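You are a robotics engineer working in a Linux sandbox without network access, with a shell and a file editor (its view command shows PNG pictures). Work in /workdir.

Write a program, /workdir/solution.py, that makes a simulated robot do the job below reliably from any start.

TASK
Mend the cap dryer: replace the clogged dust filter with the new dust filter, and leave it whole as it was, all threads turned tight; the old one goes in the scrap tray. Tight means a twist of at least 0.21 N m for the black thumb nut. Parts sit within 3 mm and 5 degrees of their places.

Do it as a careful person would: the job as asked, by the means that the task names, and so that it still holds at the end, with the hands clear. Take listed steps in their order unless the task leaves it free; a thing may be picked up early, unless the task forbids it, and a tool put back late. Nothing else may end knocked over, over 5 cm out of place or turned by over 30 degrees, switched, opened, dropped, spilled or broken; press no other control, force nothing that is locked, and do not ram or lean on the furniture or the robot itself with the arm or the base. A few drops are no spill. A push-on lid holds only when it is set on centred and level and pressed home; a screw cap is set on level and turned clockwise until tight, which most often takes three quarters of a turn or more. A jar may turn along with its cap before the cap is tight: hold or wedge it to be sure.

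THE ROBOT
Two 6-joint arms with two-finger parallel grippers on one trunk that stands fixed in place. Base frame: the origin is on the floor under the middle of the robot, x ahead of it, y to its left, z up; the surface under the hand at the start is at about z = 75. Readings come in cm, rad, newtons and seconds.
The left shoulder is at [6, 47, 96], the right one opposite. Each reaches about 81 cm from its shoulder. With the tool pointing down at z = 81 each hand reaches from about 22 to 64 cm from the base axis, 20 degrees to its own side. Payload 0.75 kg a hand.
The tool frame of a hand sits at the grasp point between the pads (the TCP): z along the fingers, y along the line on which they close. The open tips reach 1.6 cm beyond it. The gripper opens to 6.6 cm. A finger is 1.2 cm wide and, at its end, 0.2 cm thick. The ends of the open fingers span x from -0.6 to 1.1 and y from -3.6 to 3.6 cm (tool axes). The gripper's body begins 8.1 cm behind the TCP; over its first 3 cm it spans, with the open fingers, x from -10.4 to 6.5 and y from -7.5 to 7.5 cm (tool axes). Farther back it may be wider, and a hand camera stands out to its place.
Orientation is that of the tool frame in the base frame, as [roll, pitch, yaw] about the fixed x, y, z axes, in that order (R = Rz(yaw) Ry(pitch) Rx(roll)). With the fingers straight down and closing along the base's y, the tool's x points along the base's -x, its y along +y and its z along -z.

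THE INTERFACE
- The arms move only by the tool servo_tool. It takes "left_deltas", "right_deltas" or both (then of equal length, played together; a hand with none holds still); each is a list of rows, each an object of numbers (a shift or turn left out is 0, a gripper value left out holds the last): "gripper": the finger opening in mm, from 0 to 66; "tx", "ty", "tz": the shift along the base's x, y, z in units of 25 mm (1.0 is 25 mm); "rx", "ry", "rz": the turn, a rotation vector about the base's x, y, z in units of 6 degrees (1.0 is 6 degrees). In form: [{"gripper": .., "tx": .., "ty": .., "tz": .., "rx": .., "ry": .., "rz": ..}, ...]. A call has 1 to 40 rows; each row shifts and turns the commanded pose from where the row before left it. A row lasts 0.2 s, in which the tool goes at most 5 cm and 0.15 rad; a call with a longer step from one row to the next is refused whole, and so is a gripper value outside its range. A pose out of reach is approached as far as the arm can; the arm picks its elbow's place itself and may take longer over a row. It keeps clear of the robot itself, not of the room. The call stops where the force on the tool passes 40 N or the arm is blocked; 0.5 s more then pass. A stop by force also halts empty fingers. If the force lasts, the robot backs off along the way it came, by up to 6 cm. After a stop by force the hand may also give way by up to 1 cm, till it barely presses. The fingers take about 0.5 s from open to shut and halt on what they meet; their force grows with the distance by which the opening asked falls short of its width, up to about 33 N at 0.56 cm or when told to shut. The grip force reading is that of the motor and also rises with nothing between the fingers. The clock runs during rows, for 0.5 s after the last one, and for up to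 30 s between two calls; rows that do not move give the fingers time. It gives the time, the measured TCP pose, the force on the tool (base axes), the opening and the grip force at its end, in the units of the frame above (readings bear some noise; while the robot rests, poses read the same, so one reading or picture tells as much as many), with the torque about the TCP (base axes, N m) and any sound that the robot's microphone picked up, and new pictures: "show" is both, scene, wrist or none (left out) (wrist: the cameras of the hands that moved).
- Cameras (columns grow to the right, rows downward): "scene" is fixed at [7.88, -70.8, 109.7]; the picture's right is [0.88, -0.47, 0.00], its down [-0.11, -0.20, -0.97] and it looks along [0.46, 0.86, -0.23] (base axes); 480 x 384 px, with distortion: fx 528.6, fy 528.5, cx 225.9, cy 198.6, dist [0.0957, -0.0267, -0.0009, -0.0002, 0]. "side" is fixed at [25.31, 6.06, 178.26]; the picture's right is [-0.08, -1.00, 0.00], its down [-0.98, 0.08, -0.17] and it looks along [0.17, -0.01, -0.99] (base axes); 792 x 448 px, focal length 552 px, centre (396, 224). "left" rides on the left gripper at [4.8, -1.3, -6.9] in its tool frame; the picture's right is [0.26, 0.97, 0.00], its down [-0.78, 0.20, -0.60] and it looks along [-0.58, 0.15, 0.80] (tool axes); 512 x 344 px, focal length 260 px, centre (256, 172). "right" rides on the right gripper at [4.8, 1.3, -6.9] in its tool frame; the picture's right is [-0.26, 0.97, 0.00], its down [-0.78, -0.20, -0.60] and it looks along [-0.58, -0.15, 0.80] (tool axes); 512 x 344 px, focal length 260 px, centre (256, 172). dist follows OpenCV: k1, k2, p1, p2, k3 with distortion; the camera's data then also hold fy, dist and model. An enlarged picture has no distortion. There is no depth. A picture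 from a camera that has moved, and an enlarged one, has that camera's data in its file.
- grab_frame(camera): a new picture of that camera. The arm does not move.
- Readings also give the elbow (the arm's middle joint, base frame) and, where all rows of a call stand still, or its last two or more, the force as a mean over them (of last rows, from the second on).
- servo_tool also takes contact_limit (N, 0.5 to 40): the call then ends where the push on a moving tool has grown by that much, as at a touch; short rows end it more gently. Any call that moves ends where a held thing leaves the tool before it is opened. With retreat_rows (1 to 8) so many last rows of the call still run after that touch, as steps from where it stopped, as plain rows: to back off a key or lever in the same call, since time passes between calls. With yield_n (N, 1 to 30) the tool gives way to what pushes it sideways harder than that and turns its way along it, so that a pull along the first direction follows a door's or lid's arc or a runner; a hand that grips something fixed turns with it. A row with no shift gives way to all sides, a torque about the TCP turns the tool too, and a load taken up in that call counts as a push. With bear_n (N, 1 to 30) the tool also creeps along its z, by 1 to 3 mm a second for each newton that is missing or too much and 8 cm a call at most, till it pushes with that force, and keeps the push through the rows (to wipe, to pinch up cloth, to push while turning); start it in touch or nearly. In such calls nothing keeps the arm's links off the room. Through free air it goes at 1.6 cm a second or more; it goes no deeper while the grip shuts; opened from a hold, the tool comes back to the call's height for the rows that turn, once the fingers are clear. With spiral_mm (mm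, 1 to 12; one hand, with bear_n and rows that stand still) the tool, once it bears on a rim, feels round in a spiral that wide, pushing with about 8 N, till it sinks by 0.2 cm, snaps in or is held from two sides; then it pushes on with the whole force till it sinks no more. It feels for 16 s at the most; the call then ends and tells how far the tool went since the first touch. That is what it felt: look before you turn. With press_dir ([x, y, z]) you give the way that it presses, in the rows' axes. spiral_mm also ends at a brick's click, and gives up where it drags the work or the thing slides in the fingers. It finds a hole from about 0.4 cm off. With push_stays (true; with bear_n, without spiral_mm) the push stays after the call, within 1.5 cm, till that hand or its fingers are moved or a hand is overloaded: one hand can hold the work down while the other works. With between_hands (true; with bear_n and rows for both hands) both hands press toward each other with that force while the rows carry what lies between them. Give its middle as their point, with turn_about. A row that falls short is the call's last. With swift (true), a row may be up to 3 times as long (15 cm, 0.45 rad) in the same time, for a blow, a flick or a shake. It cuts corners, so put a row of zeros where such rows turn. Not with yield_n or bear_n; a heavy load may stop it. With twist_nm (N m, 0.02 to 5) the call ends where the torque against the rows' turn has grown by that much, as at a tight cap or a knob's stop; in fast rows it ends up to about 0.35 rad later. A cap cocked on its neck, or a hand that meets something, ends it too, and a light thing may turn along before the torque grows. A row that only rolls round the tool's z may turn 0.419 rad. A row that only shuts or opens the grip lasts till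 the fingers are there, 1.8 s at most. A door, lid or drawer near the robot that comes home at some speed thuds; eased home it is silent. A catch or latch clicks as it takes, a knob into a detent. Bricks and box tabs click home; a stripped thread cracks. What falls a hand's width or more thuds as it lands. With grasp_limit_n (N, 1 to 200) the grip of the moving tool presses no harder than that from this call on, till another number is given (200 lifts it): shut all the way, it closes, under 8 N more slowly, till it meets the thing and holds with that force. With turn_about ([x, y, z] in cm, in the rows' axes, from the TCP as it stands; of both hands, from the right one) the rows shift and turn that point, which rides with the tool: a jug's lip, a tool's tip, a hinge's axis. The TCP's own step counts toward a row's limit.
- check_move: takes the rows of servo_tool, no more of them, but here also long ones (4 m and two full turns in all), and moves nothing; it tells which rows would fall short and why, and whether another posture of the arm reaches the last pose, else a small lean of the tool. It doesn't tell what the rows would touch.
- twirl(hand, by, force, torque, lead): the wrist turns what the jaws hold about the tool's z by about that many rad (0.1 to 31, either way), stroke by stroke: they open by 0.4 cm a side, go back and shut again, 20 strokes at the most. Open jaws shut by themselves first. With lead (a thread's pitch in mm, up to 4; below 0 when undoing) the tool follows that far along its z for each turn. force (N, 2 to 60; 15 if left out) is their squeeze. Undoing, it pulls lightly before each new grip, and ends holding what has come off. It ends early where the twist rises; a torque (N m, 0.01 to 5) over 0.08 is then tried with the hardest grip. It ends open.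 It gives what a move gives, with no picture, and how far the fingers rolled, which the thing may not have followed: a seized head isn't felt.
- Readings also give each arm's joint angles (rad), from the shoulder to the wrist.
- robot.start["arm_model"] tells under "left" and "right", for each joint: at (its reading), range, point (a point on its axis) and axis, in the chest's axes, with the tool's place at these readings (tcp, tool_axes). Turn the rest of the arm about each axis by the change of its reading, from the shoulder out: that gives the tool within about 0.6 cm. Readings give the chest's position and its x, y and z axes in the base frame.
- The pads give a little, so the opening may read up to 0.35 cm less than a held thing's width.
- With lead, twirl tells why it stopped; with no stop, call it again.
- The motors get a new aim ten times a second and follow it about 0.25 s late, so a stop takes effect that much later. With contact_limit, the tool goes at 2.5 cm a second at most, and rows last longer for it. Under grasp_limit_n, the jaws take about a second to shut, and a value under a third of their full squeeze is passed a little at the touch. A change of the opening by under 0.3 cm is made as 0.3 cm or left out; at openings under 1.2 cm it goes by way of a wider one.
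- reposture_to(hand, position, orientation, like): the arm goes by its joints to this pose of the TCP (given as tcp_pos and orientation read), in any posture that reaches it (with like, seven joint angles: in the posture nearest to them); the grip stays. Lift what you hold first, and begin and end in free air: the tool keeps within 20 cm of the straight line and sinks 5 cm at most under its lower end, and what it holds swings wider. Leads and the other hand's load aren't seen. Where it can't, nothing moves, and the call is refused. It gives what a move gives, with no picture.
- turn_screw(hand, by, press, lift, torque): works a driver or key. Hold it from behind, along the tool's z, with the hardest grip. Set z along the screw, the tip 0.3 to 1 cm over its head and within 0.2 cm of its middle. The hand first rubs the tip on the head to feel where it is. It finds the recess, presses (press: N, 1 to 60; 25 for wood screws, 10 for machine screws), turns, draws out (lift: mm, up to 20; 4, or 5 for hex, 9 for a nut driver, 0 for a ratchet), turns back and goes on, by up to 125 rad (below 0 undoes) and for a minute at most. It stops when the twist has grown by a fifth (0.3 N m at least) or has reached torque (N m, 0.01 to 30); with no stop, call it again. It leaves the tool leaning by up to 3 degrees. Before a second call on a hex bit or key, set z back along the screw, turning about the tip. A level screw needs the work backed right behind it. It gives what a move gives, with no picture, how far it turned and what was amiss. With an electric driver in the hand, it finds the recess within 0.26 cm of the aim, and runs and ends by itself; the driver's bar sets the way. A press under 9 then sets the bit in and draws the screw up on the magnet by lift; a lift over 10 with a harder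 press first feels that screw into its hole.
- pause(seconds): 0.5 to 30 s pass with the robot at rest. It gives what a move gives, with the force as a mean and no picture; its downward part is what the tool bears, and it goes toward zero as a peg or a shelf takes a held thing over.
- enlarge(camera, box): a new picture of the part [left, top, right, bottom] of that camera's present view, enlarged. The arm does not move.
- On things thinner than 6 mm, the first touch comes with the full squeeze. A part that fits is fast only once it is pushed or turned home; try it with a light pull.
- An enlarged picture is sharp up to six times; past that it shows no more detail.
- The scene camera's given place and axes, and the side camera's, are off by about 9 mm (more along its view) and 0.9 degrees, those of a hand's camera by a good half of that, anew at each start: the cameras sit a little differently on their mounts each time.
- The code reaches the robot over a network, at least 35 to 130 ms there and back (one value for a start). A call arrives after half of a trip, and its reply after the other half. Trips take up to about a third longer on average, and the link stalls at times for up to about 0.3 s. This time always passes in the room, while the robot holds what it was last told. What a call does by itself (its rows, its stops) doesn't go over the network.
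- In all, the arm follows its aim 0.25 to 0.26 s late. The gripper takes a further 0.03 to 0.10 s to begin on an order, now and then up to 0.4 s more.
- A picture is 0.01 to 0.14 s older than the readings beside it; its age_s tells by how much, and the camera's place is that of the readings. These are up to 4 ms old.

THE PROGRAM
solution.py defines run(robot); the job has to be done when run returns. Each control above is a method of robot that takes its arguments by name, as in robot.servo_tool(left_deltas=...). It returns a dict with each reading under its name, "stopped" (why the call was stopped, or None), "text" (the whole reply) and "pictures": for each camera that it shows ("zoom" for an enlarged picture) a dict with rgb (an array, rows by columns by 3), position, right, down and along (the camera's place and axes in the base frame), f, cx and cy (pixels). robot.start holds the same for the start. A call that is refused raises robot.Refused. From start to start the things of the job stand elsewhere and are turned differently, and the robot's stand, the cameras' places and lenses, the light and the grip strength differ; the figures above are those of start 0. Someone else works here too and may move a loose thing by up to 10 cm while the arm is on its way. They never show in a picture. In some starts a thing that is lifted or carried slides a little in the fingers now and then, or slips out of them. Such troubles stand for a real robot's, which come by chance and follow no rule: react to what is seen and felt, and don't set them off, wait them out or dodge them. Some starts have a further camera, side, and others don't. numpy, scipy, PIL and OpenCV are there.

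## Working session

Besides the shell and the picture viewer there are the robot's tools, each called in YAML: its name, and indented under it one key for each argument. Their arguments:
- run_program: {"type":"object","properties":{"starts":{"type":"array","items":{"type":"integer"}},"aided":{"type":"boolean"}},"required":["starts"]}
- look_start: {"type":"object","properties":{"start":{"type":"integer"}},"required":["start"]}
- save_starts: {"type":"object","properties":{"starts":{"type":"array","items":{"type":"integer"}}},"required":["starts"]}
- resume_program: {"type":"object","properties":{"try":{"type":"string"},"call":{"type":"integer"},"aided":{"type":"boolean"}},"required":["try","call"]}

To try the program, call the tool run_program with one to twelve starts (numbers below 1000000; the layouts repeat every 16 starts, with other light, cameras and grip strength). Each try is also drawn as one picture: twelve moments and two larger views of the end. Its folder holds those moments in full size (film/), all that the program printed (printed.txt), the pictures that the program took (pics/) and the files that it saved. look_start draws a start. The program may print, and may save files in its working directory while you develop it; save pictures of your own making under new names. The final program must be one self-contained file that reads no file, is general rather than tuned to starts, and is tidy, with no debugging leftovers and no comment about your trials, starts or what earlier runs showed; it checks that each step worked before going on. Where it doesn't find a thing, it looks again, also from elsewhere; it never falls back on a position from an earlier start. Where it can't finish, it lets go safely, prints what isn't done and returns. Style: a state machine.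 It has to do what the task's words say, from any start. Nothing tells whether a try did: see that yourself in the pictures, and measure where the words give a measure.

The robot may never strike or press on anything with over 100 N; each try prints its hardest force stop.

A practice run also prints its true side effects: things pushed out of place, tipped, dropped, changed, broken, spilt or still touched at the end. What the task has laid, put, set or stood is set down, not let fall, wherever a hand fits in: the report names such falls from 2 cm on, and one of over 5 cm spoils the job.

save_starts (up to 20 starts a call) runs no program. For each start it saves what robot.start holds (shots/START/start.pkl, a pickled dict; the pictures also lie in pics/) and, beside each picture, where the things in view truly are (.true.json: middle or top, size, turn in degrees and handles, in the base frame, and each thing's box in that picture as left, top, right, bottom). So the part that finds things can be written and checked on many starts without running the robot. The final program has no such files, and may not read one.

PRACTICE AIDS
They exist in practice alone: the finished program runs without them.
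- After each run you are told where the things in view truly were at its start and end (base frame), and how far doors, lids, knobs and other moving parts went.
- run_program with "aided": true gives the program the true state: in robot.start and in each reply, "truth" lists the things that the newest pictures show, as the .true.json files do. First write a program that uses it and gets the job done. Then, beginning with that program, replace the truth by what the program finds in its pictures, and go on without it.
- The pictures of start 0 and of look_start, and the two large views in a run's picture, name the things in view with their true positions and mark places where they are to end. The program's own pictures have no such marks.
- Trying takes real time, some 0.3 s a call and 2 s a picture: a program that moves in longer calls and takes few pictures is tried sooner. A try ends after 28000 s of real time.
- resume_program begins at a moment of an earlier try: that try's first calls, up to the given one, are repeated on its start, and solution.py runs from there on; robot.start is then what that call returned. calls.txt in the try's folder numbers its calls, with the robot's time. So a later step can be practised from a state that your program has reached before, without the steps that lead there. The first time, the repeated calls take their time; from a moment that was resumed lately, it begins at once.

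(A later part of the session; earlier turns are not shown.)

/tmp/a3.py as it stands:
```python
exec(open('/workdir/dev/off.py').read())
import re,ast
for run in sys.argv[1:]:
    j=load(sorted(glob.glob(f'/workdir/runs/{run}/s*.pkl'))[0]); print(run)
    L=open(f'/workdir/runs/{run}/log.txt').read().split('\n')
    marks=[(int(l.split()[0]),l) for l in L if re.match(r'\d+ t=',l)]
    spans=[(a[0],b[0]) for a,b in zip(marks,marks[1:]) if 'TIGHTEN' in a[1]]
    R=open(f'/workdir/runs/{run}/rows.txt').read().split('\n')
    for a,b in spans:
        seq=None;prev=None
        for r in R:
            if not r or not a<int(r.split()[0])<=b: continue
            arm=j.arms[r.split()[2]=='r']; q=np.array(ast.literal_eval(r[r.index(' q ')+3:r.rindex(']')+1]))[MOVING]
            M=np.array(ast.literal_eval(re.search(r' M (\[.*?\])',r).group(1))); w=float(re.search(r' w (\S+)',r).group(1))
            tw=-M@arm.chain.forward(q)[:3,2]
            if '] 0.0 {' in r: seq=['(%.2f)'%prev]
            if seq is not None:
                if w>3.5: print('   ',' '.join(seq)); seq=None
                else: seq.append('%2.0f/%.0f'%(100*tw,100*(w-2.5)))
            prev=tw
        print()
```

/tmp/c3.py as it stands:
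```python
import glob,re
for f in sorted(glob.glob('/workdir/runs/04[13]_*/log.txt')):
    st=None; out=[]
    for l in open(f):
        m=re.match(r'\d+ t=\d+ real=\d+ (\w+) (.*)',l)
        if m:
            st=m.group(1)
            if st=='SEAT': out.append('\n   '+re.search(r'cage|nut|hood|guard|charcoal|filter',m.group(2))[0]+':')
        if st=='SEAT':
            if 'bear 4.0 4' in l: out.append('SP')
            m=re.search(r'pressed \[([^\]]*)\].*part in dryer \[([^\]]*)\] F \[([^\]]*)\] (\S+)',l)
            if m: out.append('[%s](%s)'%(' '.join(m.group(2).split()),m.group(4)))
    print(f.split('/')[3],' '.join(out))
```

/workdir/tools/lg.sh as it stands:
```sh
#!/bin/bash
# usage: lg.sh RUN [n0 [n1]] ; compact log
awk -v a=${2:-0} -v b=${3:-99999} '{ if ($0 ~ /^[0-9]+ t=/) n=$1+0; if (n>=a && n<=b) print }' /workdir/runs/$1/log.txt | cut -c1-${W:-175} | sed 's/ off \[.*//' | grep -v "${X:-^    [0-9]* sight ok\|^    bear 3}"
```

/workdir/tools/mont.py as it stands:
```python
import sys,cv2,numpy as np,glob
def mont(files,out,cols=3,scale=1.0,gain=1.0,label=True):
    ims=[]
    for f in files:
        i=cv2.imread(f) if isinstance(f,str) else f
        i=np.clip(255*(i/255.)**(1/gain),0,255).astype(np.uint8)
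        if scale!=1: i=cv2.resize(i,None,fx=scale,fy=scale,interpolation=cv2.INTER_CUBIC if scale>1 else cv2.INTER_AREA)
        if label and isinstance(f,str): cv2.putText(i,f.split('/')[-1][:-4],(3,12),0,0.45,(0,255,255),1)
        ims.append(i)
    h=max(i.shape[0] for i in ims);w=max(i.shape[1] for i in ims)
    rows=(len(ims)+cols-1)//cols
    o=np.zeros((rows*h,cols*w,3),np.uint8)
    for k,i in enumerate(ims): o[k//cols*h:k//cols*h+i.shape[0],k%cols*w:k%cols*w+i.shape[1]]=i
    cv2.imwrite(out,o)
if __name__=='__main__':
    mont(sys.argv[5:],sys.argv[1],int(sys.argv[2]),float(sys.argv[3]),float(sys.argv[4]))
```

View /workdir/v/m.png

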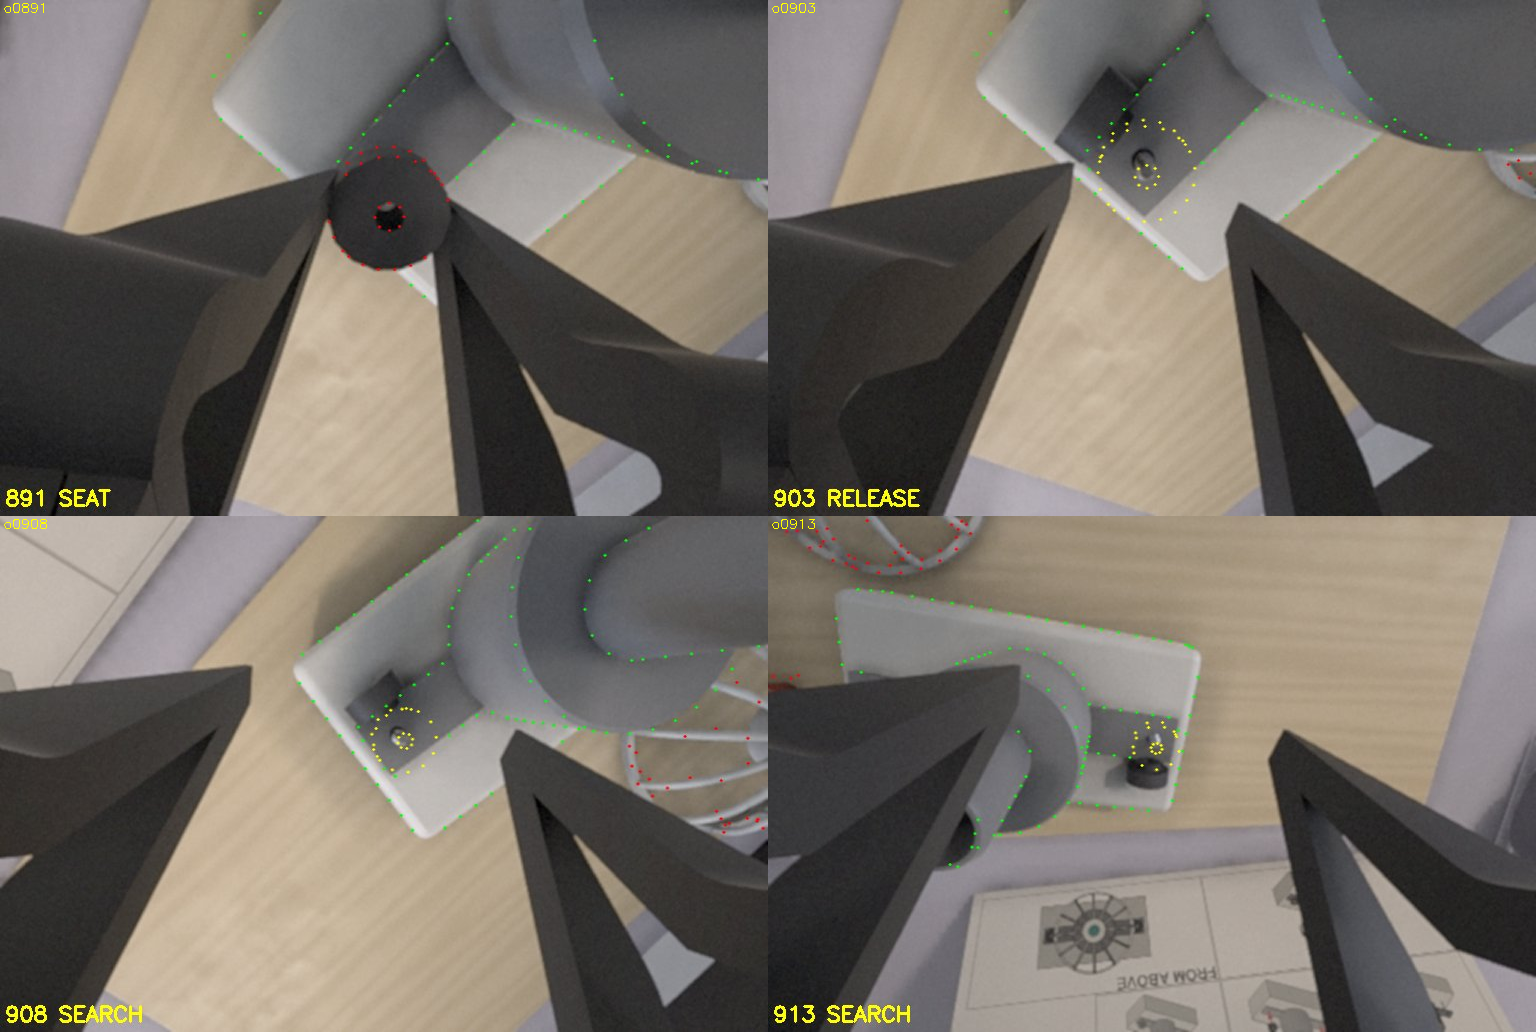

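```bash
cd /workdir && X="bear 3" W=190 tools/lg.sh 046_start144 1170 1270; echo ....; X="bear 3" W=190 tools/lg.sh 046_start144 168 200;  awk '$1>=178 && $1<=188' runs/046_start144/rows.txt | sed 's/ M .* w / w /' | cut -c1-220; echo; X="bear 3" W=190 tools/lg.sh 046_start154 150 190; awk '$1>=174 && $1<=183' runs/046_start154/rows.txt | sed 's/ M .* w / w /; s/ q \[[^]]*\]//' | cut -c1-200
```

```text
1173 t=2246 real=2231 CHOOSE first thumb nut 
1173 t=2246 real=2231 CHOOSE dome cage 
1173 t=2246 real=2231 LOOK_ROUND dome cage 
    1178 sight ok 0.83/105 tool rel [-0.06 -0.   -0.04] [ 0.1  0.1 -0. ] dryer [45.52  4.93 75.9 ] 125.0
    hood offset [-0.15  0.09] 0.62/103
    1181 sight ok 0.83/94 tool rel [-0.   -0.03  0.03] [-0.1 -0.2  0.1] dryer [45.52  4.94 75.9 ] 125.0
    hood offset [-0.11  0.06] 0.68/102
1181 t=2260 real=2241 PLAN dome cage 
1182 t=2267 real=2245 APPROACH dome cage left -> DRYER lean 20
    1186 find_loose 0.81/283 [-0.51  0.25 -0.25] [-0.8  1.2  0.8] at [54.69 25.96 75.55] tilt 1.5 1.7s
    1189 find_loose 0.87/271 [ 0.1   0.06 -0.18] [-0.7  1.2  0. ] at [54.79 26.02 75.62] tilt 1.4 1.5s
1189 t=2280 real=2254 GRASP dome cage 
    1194 find_loose 0.87/326 [ 0.08  0.05 -0.18] [-0.6  1.2  0.1] at [54.86 26.07 75.62] tilt 1.3 1.5s
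1196 t=2290 real=2260 LIFT dome cage 
    1200 inspect_hold 0.82/249 [ 0.07 -0.06  0.07] [-0.1 -0.1  0. ] at [54.63 26.17 77.87] tilt 1.6 1.0s
1200 t=2293 real=2264 CARRY dome cage 
1200 t=2293 real=2265 PEEK dome cage 
    ! call 1201 stopped in row 6 (left hand): the held thing left the tool; the commanded pose is now the measured one []
1201 t=2298 real=2267 RECOVER dome cage !!!!!! stopped in row 6 (left hand): the held thing left the tool; the commanded pose is now the measured one
1203 t=2301 real=2269 SEARCH dome cage 
    1206 sight ok 0.83/83 tool rel [ 0.17 -0.35  0.08] [-0.7 -0.4 -0.1] dryer [45.55  4.86 75.91] 125.1
    1206 <genexpr> 0.09/2 [-0.08  0.03  0.  ] [-0.  -0.1  0.8] at [45.42  4.91 89.32] tilt 0.2 0.4s
    1206 <genexpr> 0.25/1 [-0.58 -0.66 -0.  ] [-0.   0.  -0.7] at [44.92  4.22 90.81] tilt 0.1 0.4s
    1206 find_loose 0.88/364 [-0.29  0.33 -0.38] [-0.5  0.7  0.3] at [54.74 26.65 75.42] tilt 0.9 2.3s
1206 t=2304 real=2279 CHOOSE dome cage 
1206 t=2304 real=2279 LOOK_ROUND dome cage 
    1209 sight ok 0.85/117 tool rel [-0.05 -0.05  0.17] [-0.1  0.6  0.5] dryer [45.61  4.84 75.91] 124.9
    hood offset [-0.12  0.06] 0.84/154
    1212 sight ok 0.84/101 tool rel [ 0.05  0.04 -0.02] [-0.1  0.1  0.2] dryer [45.67  4.78 75.91] 124.9
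    hood offset [-0.12  0.06] 0.72/116
1212 t=2322 real=2289 PLAN dome cage 
1212 t=2322 real=2290 APPROACH dome cage left -> DRYER lean 25
    1216 find_loose 0.84/298 [ 0.63 -0.08 -0.06] [-0.4  0.2  0.5] at [55.36 26.57 75.74] tilt 0.4 1.6s
    1219 find_loose 0.88/370 [ 0.   -0.01 -0.04] [-0.4  0.2 -0. ] at [55.36 26.56 75.76] tilt 0.4 1.5s
1219 t=2335 real=2300 GRASP dome cage 
    1223 find_loose 0.90/343 [ 0.02  0.03 -0.01] [-0.3  0.2  0. ] at [55.39 26.59 75.79] tilt 0.4 1.4s
1225 t=2343 real=2306 LIFT dome cage 
    1229 inspect_hold 0.88/280 [0.02 0.06 0.07] [ 0.1 -0.2  0.1] at [55.36 26.54 78.25] tilt 0.6 1.1s
1229 t=2346 real=2311 CARRY dome cage 
1229 t=2346 real=2311 PEEK dome cage 
    1233 inspect_hold 0.88/280 [-0.02 -0.01 -0.59] [-0.   0.1  0.5] at [45.68 15.5  97.12] tilt 0.8 1.1s
    1233 sight ok 0.63/72 tool rel [0.08 0.02 0.08] [-0.1  0.1 -0.1] dryer [45.71  4.74 75.92] 124.8
1233 t=2355 real=2320 SEAT dome cage 
    1239 inspect_hold 0.87/276 [-0.    0.   -0.01] [-0. -0. -0.] at [45.72  4.83 91.85] tilt 0.1 1.0s
    1239 sight ok 0.84/52 tool rel [-0.03 -0.    0.04] [ 0.1  0.1 -0.1] dryer [45.7   4.75 75.92] 124.8
    steer [ 0.06  0.03 -0.19] [-0.1 -0.2 -0.2] -> [ 0.   -0.01 -0.32] [-0.4 -0.  -0.1] 2
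    pressed [ 0.18 -0.27 -0.56] [-0.8 -1.1 -0.5] part in dryer [-0.29 -0.02 14.97] F [ 7.2 -9.6  7.5] 4.4s
    ! call 1246 stopped in row 8 (left hand): it sank and bears again, or is held from two sides; the commanded pose is now the measured one []
    bear 4.0 4 t: 2382.1
    pressed [-0.33  0.35 -1.6 ] [-0.6 -1.5  0.7] part in dryer [ 0.01 -0.09 13.4 ] F [-1.1  2.2  0.4] 7.5s
    1248 inspect_hold 0.85/275 [-0.2   0.13  0.  ] [1.1 1.6 0.2] at [45.58  4.93 89.32] tilt 1.0 0.9s
    1248 sight ok 0.91/60 tool rel [-0.01  0.    0.01] [ 0.  -0.  -0.1] dryer [45.7   4.76 75.92] 124.9
    steer [ 0.17 -0.15  1.79] [-0.   1.  -0.5] -> [-0.06  0.05  1.79] [1.1 0.5 0.1] 3
    1253 inspect_hold 0.85/274 [-0.03  0.   -0.  ] [ 0.   0.2 -0. ] at [45.75  4.65 89.33] tilt 1.1 0.8s
    1253 sight ok 0.85/55 tool rel [ 0.01 -0.01  0.02] [ 0. -0. -0.] dryer [45.7   4.76 75.91] 124.9
    steer [-0.06  0.04  1.78] [1.  0.3 0.1] -> [ 0.   -0.09  1.78] [ 0.8  0.6 -0.1] 3
    1258 inspect_hold 0.83/272 [-0.05  0.01 -0.  ] [ 0.1  0.4 -0. ] at [45.62  4.85 89.33] tilt 0.6 1.0s
    1258 sight ok 0.89/59 tool rel [-0.01 -0.    0.  ] [ 0. -0. -0.] dryer [45.69  4.77 75.91] 124.9
    steer [ 0.04 -0.11  1.78] [ 0.6  0.1 -0.2] -> [-0.02 -0.12  1.75] [ 0.4  0.2 -0. ] 3
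1261 t=2396 real=2361 RELEASE dome cage 
    1266 sight ok 0.74/63 tool rel [-0.01 -0.02  0.  ] [-0.1  0.   0. ] dryer [45.68  4.79 75.91] 124.8
    1266 <genexpr> 0.80/282 [-0.05  0.06  0.01] [-0.5  0.4  0. ] at [45.59  4.87 89.32] tilt 0.6 1.0s
1266 t=2401 real=2365 CHOOSE dome cage 
1266 t=2401 real=2365 FINISH  
The new dust filter is in, the dryer is whole with both nuts tight, and the old filter is in the tray.
....
176 t=391 real=474 DRAW_OFF first thumb nut 
    wind [-0.8  1. ] {'play': 0.3, 'keep_hold': True} out 6.19 rise 0.70 nut-axis [-0.21 -0.01  0.46] [ 0.1  -0.19  0.28] droop 0.30 t 397 
    187 hangs True rise 0.46 ['0.74/56 d=0.38', '0.72/55 d=0.40', '0.76/57 d=0.42'] Fz -17.8
187 t=402 real=493 RECOVER first thumb nut !!!!!! row 1 steps farther than a row can; nothing moved
189 t=406 real=495 SEARCH first thumb nut 
    192 sight ok 0.72/123 tool rel [ 0.26 -0.04 -0.13] [ 0.8 -0.4  0.2] dryer [44.14  3.85 75.9 ] 118.6
    192 find_loose 0.00/0 [0. 0. 0.] [0. 0. 0.] at [55.2  25.71 75.8 ] tilt 0.0 0.4s
    192 find_loose 0.00/0 [0. 0. 0.] [0. 0. 0.] at [55.2  25.71 75.8 ] tilt 0.0 1.3s
    192 <genexpr> 0.79/44 [ 0.    0.01 -0.13] [ 0.1 -0.6 -0. ] at [48.07 -3.33 82.48] tilt 0.6 0.2s
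    192 <genexpr> 0.48/28 [ 0.3  -0.19 -0.22] [ 0.2  0.4 -0. ] at [48.37 -3.54 83.89] tilt 0.5 0.3s
192 t=409 real=511 CHOOSE first thumb nut 
192 t=409 real=511 UNSCREW first thumb nut 
    strokes right lean 11
    195 sight ok 0.80/126 tool rel [0.02 0.06 0.01] [ 0.   0.1 -0. ] dryer [44.19  3.87 75.91] 118.7
    198 sight ok 0.71/107 tool rel [-0.01  0.   -0.03] [-0.  0. -0.] dryer [44.22  3.89 75.91] 118.6
200 t=434 real=528 DRAW_OFF first thumb nut 
    wind [-0.8  1. ] {'play': 0.3, 'keep_hold': True} out 6.31 rise 0.70 nut-axis [ 0.14 -0.06  0.12] [ 0.14 -0.06  0.12] droop 0.20 t 445 
    212 hangs True rise 0.82 ['0.84/59 d=0.92', '0.88/59 d=0.96', '0.88/57 d=0.97'] Fz -9.2
179 394.5 r 1 [ 0.12 -0.03  1.43  0.41 -1.14 -1.19]   | [47.78, -4.14, 83.61] F [8.4, 9.9, -3.8] w 3.76 q [0.768, 0.838, 0.0, 1.03, 0.106, 1.028, 3.06] 
180 395.3 r 2 [ 0.23  0.04  0.78 -0.06 -0.68 -1.07]   | [47.79, -4.15, 83.63] F [8.4, 8.8, -3.9] w 3.76 q [0.768, 0.836, 0.0, 1.031, 0.106, 1.028, 3.06] 
181 396.3 r 2 [ 0.18  0.01  0.69 -0.14 -0.6  -0.95]   | [47.98, -4.36, 84.1] F [9.9, 9.8, -3.9] w 3.76 q [0.763, 0.827, 0.0, 1.035, 0.106, 1.031, 3.06] 
182 397.1 r 6 [ -0.2    0.17  -0.96  -6.84 -10.16  43.64] 0.0 {'grasp_limit_n': 8.0} | [47.98, -4.36, 84.12] F [9.2, 9.4, -4.5] w 3.76 q [0.763, 0.826, 0.0, 1.035, 0.106, 1.031, 3.06] 
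183 398.3 r 1 [0. 0. 0. 0. 0. 0.] 0.0 {'grasp_limit_n': 16.0} | [47.78, -4.26, 84.13] F [13.4, 12.7, 0.1] w 2.6 q [0.766, 0.826, 0.0, 1.037, 0.105, 1.031, 3.06] 
184 399.5 r 3 [ 0.07  0.23  2.62  0.95 -0.84  0.11]   | [47.42, -4.46, 84.28] F [5.2, 7.3, -14.0] w 2.6 q [0.768, 0.824, 0.0, 1.03, 0.106, 1.063, 3.06] 
185 400.7 r 3 [ 0.4   0.3   1.09  1.18 -1.26 -0.03]   | [47.65, -4.29, 84.55] F [14.6, 14.9, -17.2] w 2.58 q [0.768, 0.822, 0.0, 1.025, 0.106, 1.056, 3.06] 
186 401.5 r 1 [0. 0. 0. 0. 0. 0.]   | [47.66, -4.27, 84.6] F [10.6, 11.6, -17.8] w 2.58 q [0.768, 0.822, 0.0, 1.025, 0.105, 1.056, 3.06] 
188 404.6 r 1 [0. 0. 0. 0. 0. 0.] 41.0 {'grasp_limit_n': 40.0} | [48.41, -3.74, 87.8] F [1.2, 1.8, -4.4] w 4.08 q [0.766, 0.778, 0.0, 1.005, 0.101, 1.056, 3.061] 

160 t=362 real=420 DRAW_OFF first thumb nut 
    wind [-0.8  1. ] {'play': 0.3, 'keep_hold': True} out 6.06 rise 0.59 nut-axis [ 0.41 -0.39  0.15] [-0.06 -0.13  0.18] droop 0.24 t 371 
    171 hangs True rise 0.38 ['0.76/59 d=0.36', '0.77/59 d=0.37', '0.77/59 d=0.37'] Fz -9.4
173 t=379 real=446 DRAW_OFF first thumb nut 
    wind [-0.8  1. ] {'play': 0.3, 'keep_hold': True} out 6.19 rise 0.67 nut-axis [-0.21 -0.07 -0.16] [-0.21 -0.07 -0.16] droop 0.24 t 384 
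    181 hangs True rise 0.52 ['0.78/60 d=0.63', '0.78/60 d=0.63', '0.76/59 d=0.64'] Fz -12.4
    ! call 182 stopped in row 1 (right hand): the held thing left the tool; the commanded pose is now the measured one []
182 t=390 real=463 RECOVER first thumb nut !!!!!! stopped in row 1 (right hand): the held thing left the tool; the commanded pose is now the measured one
184 t=393 real=464 SEARCH first thumb nut 
    187 sight ok 0.75/118 tool rel [ 0.26 -0.27 -0.14] [ 0.5 -0.3  1.3] dryer [43.21  0.54 76.02] 127.1
    187 find_loose 0.94/96 [ 0.18  0.19 -0.08] [-0.1 -0.1 -0.5] at [ 33.22 -13.13  75.72] tilt 0.2 0.5s
    187 <genexpr> 0.89/51 [-0.04  0.02 -0.08] [-0.  -0.7  0. ] at [48.12 -5.99 82.62] tilt 0.7 0.3s
    187 <genexpr> 0.50/29 [ 0.37 -0.09 -0.09] [-0.2  0.4  0. ] at [48.53 -6.1  84.11] tilt 0.4 0.3s
187 t=396 real=480 CHOOSE first thumb nut 
187 t=396 real=480 UNSCREW first thumb nut 
    strokes right lean 8
    190 sight ok 0.86/128 tool rel [-0.09  0.04  0.12] [-0.1  0.1 -0.3] dryer [43.3   0.62 76.04] 127.0
    193 sight ok 0.86/122 tool rel [-0.   -0.01 -0.01] [-0. -0. -0.] dryer [43.3   0.63 76.05] 127.0
174 379.4 r 1 [0. 0. 0. 0. 0. 0.]   | [47.9, -6.3, 84.38] F [-8.3, -7.6, -1.7] w 3.77 
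176 383.6 r 6 [-0.1  -0.25 -0.46  0.42 -7.74 44.93] 0.0 {'grasp_limit_n': 8.0} | [47.79, -6.59, 84.02] F [-14.1, -11.3, -0.5] w 2.6 
177 384.8 r 1 [0. 0. 0. 0. 0. 0.] 0.0 {'grasp_limit_n': 16.0} | [47.79, -6.59, 84.02] F [-6.6, -4.7, 0.7] w 2.57 
178 386.0 r 3 [ 0.24  0.03  2.05  0.43 -0.59 -0.11]   | [47.56, -6.77, 84.22] F [-4.2, -3.4, -11.0] w 2.56 
179 387.2 r 3 [ 0.23  0.21  1.01  0.89 -0.8  -0.05]   | [47.52, -6.62, 84.53] F [5.1, 5.2, -12.8] w 2.56 
180 388.0 r 1 [0. 0. 0. 0. 0. 0.]   | [47.52, -6.6, 84.56] F [4.5, 5.4, -12.4] w 2.56 
182 390.5 r 2 [-0.58 -0.56 -4.14 -1.97  2.35 -0.09]   | [48.27, -6.43, 86.01] F [4.5, 3.7, 0.7] w 0.0 stopped in row 1 (right hand): the held thing left the tool; the commanded pose is now the measure
183 391.4 r 1 [0. 0. 0. 0. 0. 0.] 41.0 {'grasp_limit_n': 40.0} | [48.27, -6.43, 86.0] F [3.5, 2.9, 0.8] w 4.07 
```

```bash
cd /workdir && rm -f v/m.png; R=runs/046_start150; python3 tools/mont.py v/m.png 3 0.7 1.0 $R/o0012.jpg $R/o0015.jpg $R/o0025.jpg $R/o0029.jpg $R/o0033.jpg $R/o0036.jpg $R/o0040.jpg $R/o0043.jpg $R/o0047.jpg $R/o0050.jpg $R/o0054.jpg $R/o0057.jpg
```

```text
(no output)
```

View /workdir/v/m.png

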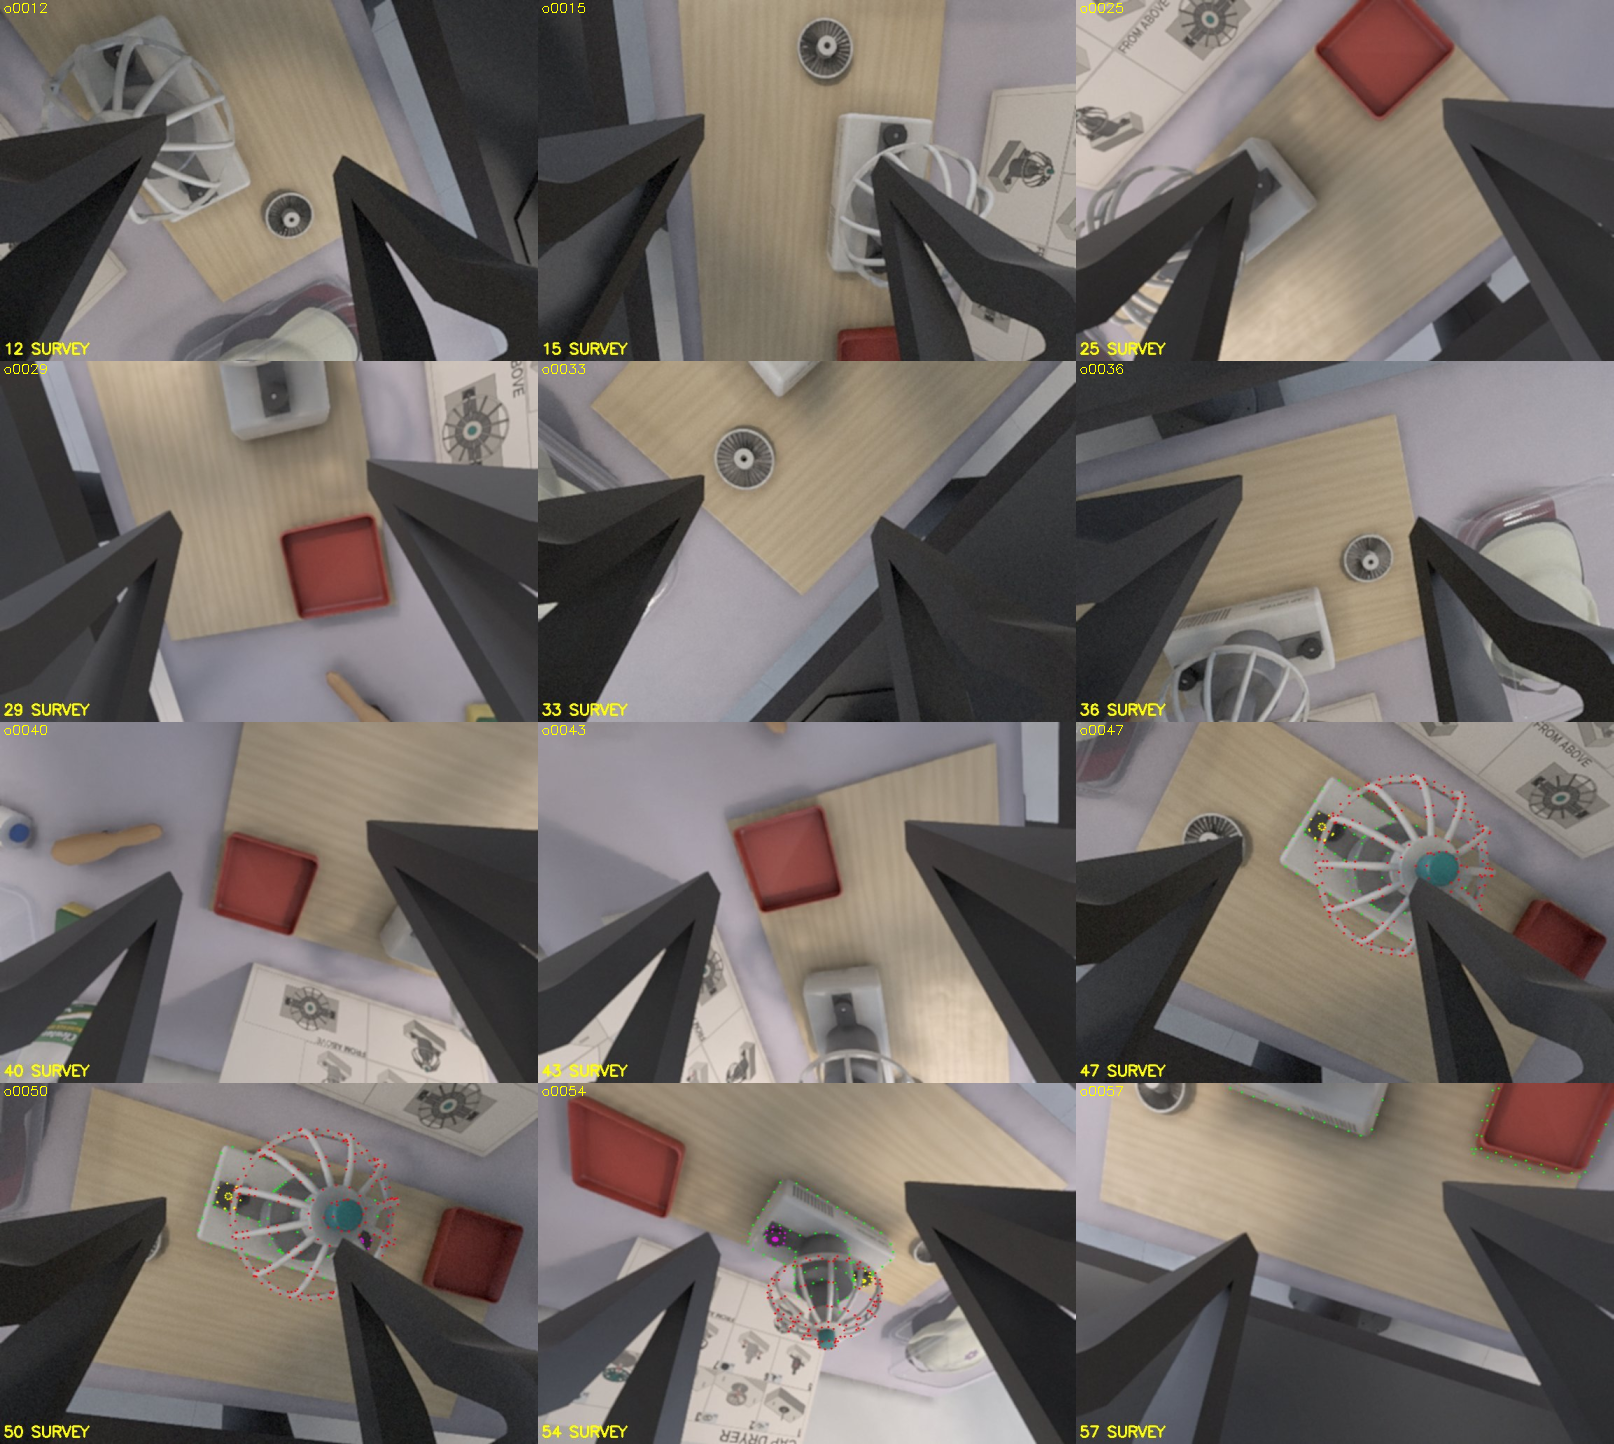

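```bash
cd /workdir && python3 /tmp/a3.py 046_start144 046_start154 046_start155 046_start157; X="bear 3" W=190 tools/lg.sh 046_start155 925 1010; sed -i 's/04\[13\]_/04[6]_/' /tmp/c3.py; python3 /tmp/c3.py; grep -h -i "sound\|crack\|thud" runs/046*/log.txt | head
```

```text
046_start144
    (-0.03)  4/10  6/10  6/10 15/8  7/8 12/8 10/8 15/8 19/6 19/6 16/6 19/6 33/6 37/6
    (-0.05)  1/14 28/14 23/14 30/14 32/14 33/14 39/16 58/16
    (-0.00)  1/2 20/0 40/-2

    (-0.06)  1/28 31/28 30/26 35/26 28/22 15/20 -3/10  4/6 16/2 23/2 27/2 33/2 39/2 47/0
    (-0.00)  8/26 39/26 44/26

046_start154
    (-0.03)  1/12  7/10 12/10 12/10 28/10 28/10 21/9 30/9 31/9 34/9 37/9 48/9
    (-0.04)  3/21 33/21 27/20 34/19  5/10  8/6 22/3 23/0 34/0 40/0
    (-0.01)  5/21 38/21 31/21 28/20 27/19 17/16 -2/9  8/4  9/1 24/0 38/0 45/0

    (-0.01)  0/16 12/15 18/15 19/14 17/14 27/13 26/13 33/13 36/13 48/13
    (0.02) -5/16 18/15  9/10  5/6 13/3 33/0 45/0

046_start155
    (-0.03) -3/12  3/9  6/9  3/9  3/9  4/9  4/5  5/5  9/5  8/5  3/5 -2/5 11/2 10/2
    (0.03)  0/12  2/12 10/12  6/12  6/12  3/12  7/12  7/9  8/9  8/9  2/9  6/9 14/9 13/9
    (-0.02)  0/19  2/19  1/19  8/16  3/16  4/16  6/16 10/16 12/16 18/16 19/16 18/16 25/16 22/16
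    (0.03) -4/19 28/19 28/19 30/19 36/19 42/19
    (-0.01) -2/16 34/16 42/16

    (0.01)  6/16  5/16  6/12  7/12  2/12  2/12  6/9  5/9 -1/5  8/5  8/5  6/5  3/5  9/5
    (0.02) -6/9  5/9  8/5 14/5 12/5 17/5 16/5 18/5 19/5 22/5 26/5 33/5 36/2 35/2
    (0.04)  3/23 38/23 45/19
    (0.01)  4/19 43/19

046_start157
    (0.06) -4/12 14/12 13/11 17/9  7/9 12/9 23/8 25/8 25/8 26/8 40/9 41/9 39/9 46/11
    (-0.04)  2/20 23/20 46/20
    (-0.05)  5/19 43/19

    (0.02)  5/12 23/12 21/11 30/11 35/9 39/9
    (0.04)  2/1 28/1 39/0 41/0

931 t=1761 real=1754 HAUL_BACK second thumb nut 
952 t=1783 real=1776 CHOOSE second thumb nut 
952 t=1783 real=1776 SCREW second thumb nut 
    strokes left lean 8
    955 sight ok 0.68/113 tool rel [-0.04  0.   -0.02] [ 0.   0.1 -0.1] dryer [52.07 16.92 75.77] 66.0
    958 sight ok 0.61/97 tool rel [0.02 0.   0.  ] [ 0. -0. -0.] dryer [52.07 16.92 75.77] 66.1
    wind [0.8]  out 3.20 rise 0.36 nut-axis [0.17 0.04 0.04] [0.17 0.04 0.04] droop 0.27 t 1818 
    wind [0.8]  out 2.70 rise 0.34 nut-axis [0.17 0.17 0.11] [0.17 0.17 0.11] droop 0.16 t 1832 
    wind [0.8]  out 2.20 rise 0.26 nut-axis [-0.04  0.17 -0.27] [-0.04  0.17 -0.27] droop 0.10 t 1846 
    wind [0.8]  out 1.70 rise 0.21 nut-axis [ 0.01  0.22 -0.15] [ 0.01  0.22 -0.15] droop 0.00 t 1861 
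    wind [0.8]  out 1.20 rise 0.15 nut-axis [-0.19  0.33 -0.23] [ 0.01 -0.03  0.04] droop 0.07 t 1878 
    wind [0.8]  out 0.70 rise 0.11 nut-axis [-0.27  0.19  0.12] [-0.27  0.19  0.12] droop 0.09 t 1896 
    988 sight FAILED 0.36/31 tool rel [0. 0. 0.] [0. 0. 0.] dryer [51.92 17.14 75.78] 68.1
    see_nut failed 0.8625
988 t=1897 real=1874 RECOVER second thumb nut !!!!!! the second thumb nut doesn't show on its stud
990 t=1901 real=1875 SEARCH second thumb nut 
    993 sight ok 0.56/96 tool rel [-0.03 -0.04 -0.21] [0.6 0.5 0.3] dryer [51.83 17.13 75.77] 68.6
    993 find_loose 0.00/0 [0. 0. 0.] [0. 0. 0.] at [ 37.9  -21.19  75.8 ] tilt 0.0 0.3s
    993 find_loose 0.00/0 [0. 0. 0.] [0. 0. 0.] at [ 37.9  -21.19  75.8 ] tilt 0.0 0.7s
    993 <genexpr> 0.77/41 [-0.04 -0.04 -0.17] [-0.5 -0.4  0. ] at [54.78 24.73 81.71] tilt 0.6 0.3s
    993 <genexpr> 0.47/27 [ 0.15 -0.09 -0.03] [-0.6 -0.1  0. ] at [54.97 24.68 83.36] tilt 0.6 0.3s
993 t=1904 real=1886 CHOOSE second thumb nut 
993 t=1904 real=1886 SCREW second thumb nut 
    strokes left lean 8
    998 sight ok 0.65/106 tool rel [ 0.05  0.08 -0.07] [ 0.1  0.6 -0.5] dryer [51.8  17.03 75.77] 68.7
    1001 sight ok 0.74/115 tool rel [ 0.02 -0.03  0.04] [-0.1  0.1  0. ] dryer [51.8  17.   75.78] 68.8
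    wind [0.8]  out 0.20 rise 0.11 nut-axis [ 0.1  -0.05 -0.02] [ 0.1  -0.05 -0.02] droop 0.23 t 1954 
046_start144 
   filter: [-0.09 -0.07 5.6](15.5s) 
   charcoal: [-0.12 -0.03 7.99](8.8s) 
   filter: [-0.15 -0.04 9.96](6.6s) 
   hood: [0.16 -0.04 7.15](4.4s) SP [-0.11 -0.06 5.47](4.3s) 
   nut: [8.13 -0.13 6.56](6.6s) 
   nut: [-8.15 -0.46 7.03](4.5s) SP [-8.35 0.06 6.49](8.8s) 
   cage: [-0.29 -0.02 14.97](4.4s) SP [0.01 -0.09 13.4](7.5s)
046_start146 
   filter: [-0.05 -0.01 5.44](11.1s) 
   charcoal: [-0.1 -0.03 7.95](11.1s) 
   filter: [-0.05 -0.04 9.94](6.6s) 
   hood: [-0.13 -0.26 5.38](6.6s) 
   nut: [8.12 -0.2 6.75](4.5s)
046_start150 
046_start154 
   filter: [-0.04 0.01 5.47](10.8s) 
   charcoal: [0.08 -0.01 7.95](8.7s) 
   filter: [-0.07 0. 9.93](6.6s) 
   hood: [-0.07 0.06 5.38](4.4s) 
   nut: [8.22 0.01 6.58](4.3s) 
   nut: [-8.13 -0.12 6.86](4.3s) 
   cage: [0.04 -0.17 13.34](6.5s)
046_start155 
   filter: [-0.03 -0.01 5.51](10.9s) 
   charcoal: [-0.1 0. 7.96](8.7s) 
   filter: [0.02 -0.12 9.89](4.3s) 
   hood: [0.06 -0.3 5.41](6.6s) 
   nut: [8.24 -0.26 7.19](4.3s) SP [8.12 0.19 6.65](6.2s) 
   nut: [-8.29 -0.26 7.22](4.4s) SP [-8.1 0.24 6.62](5.9s) 
   cage: [-0.02 0.13 13.17](6.5s) 
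   cage: [0.04 0.13 13.38](4.3s)
046_start157 
   filter: [-0.04 -0.09 5.49](15.6s) 
   charcoal: [-0.01 0.01 8.](11.2s) 
   filter: [0.02 0.05 9.98](6.7s) 
   hood: [0.11 0.03 5.51](6.7s) 
   nut: [7.9 -0.27 7.25](4.5s) SP [8.17 0.02 6.66](7.3s) 
   nut: [-8.25 -0.08 6.61](6.7s) 
   cage: [0.03 0.03 13.41](6.6s)
```

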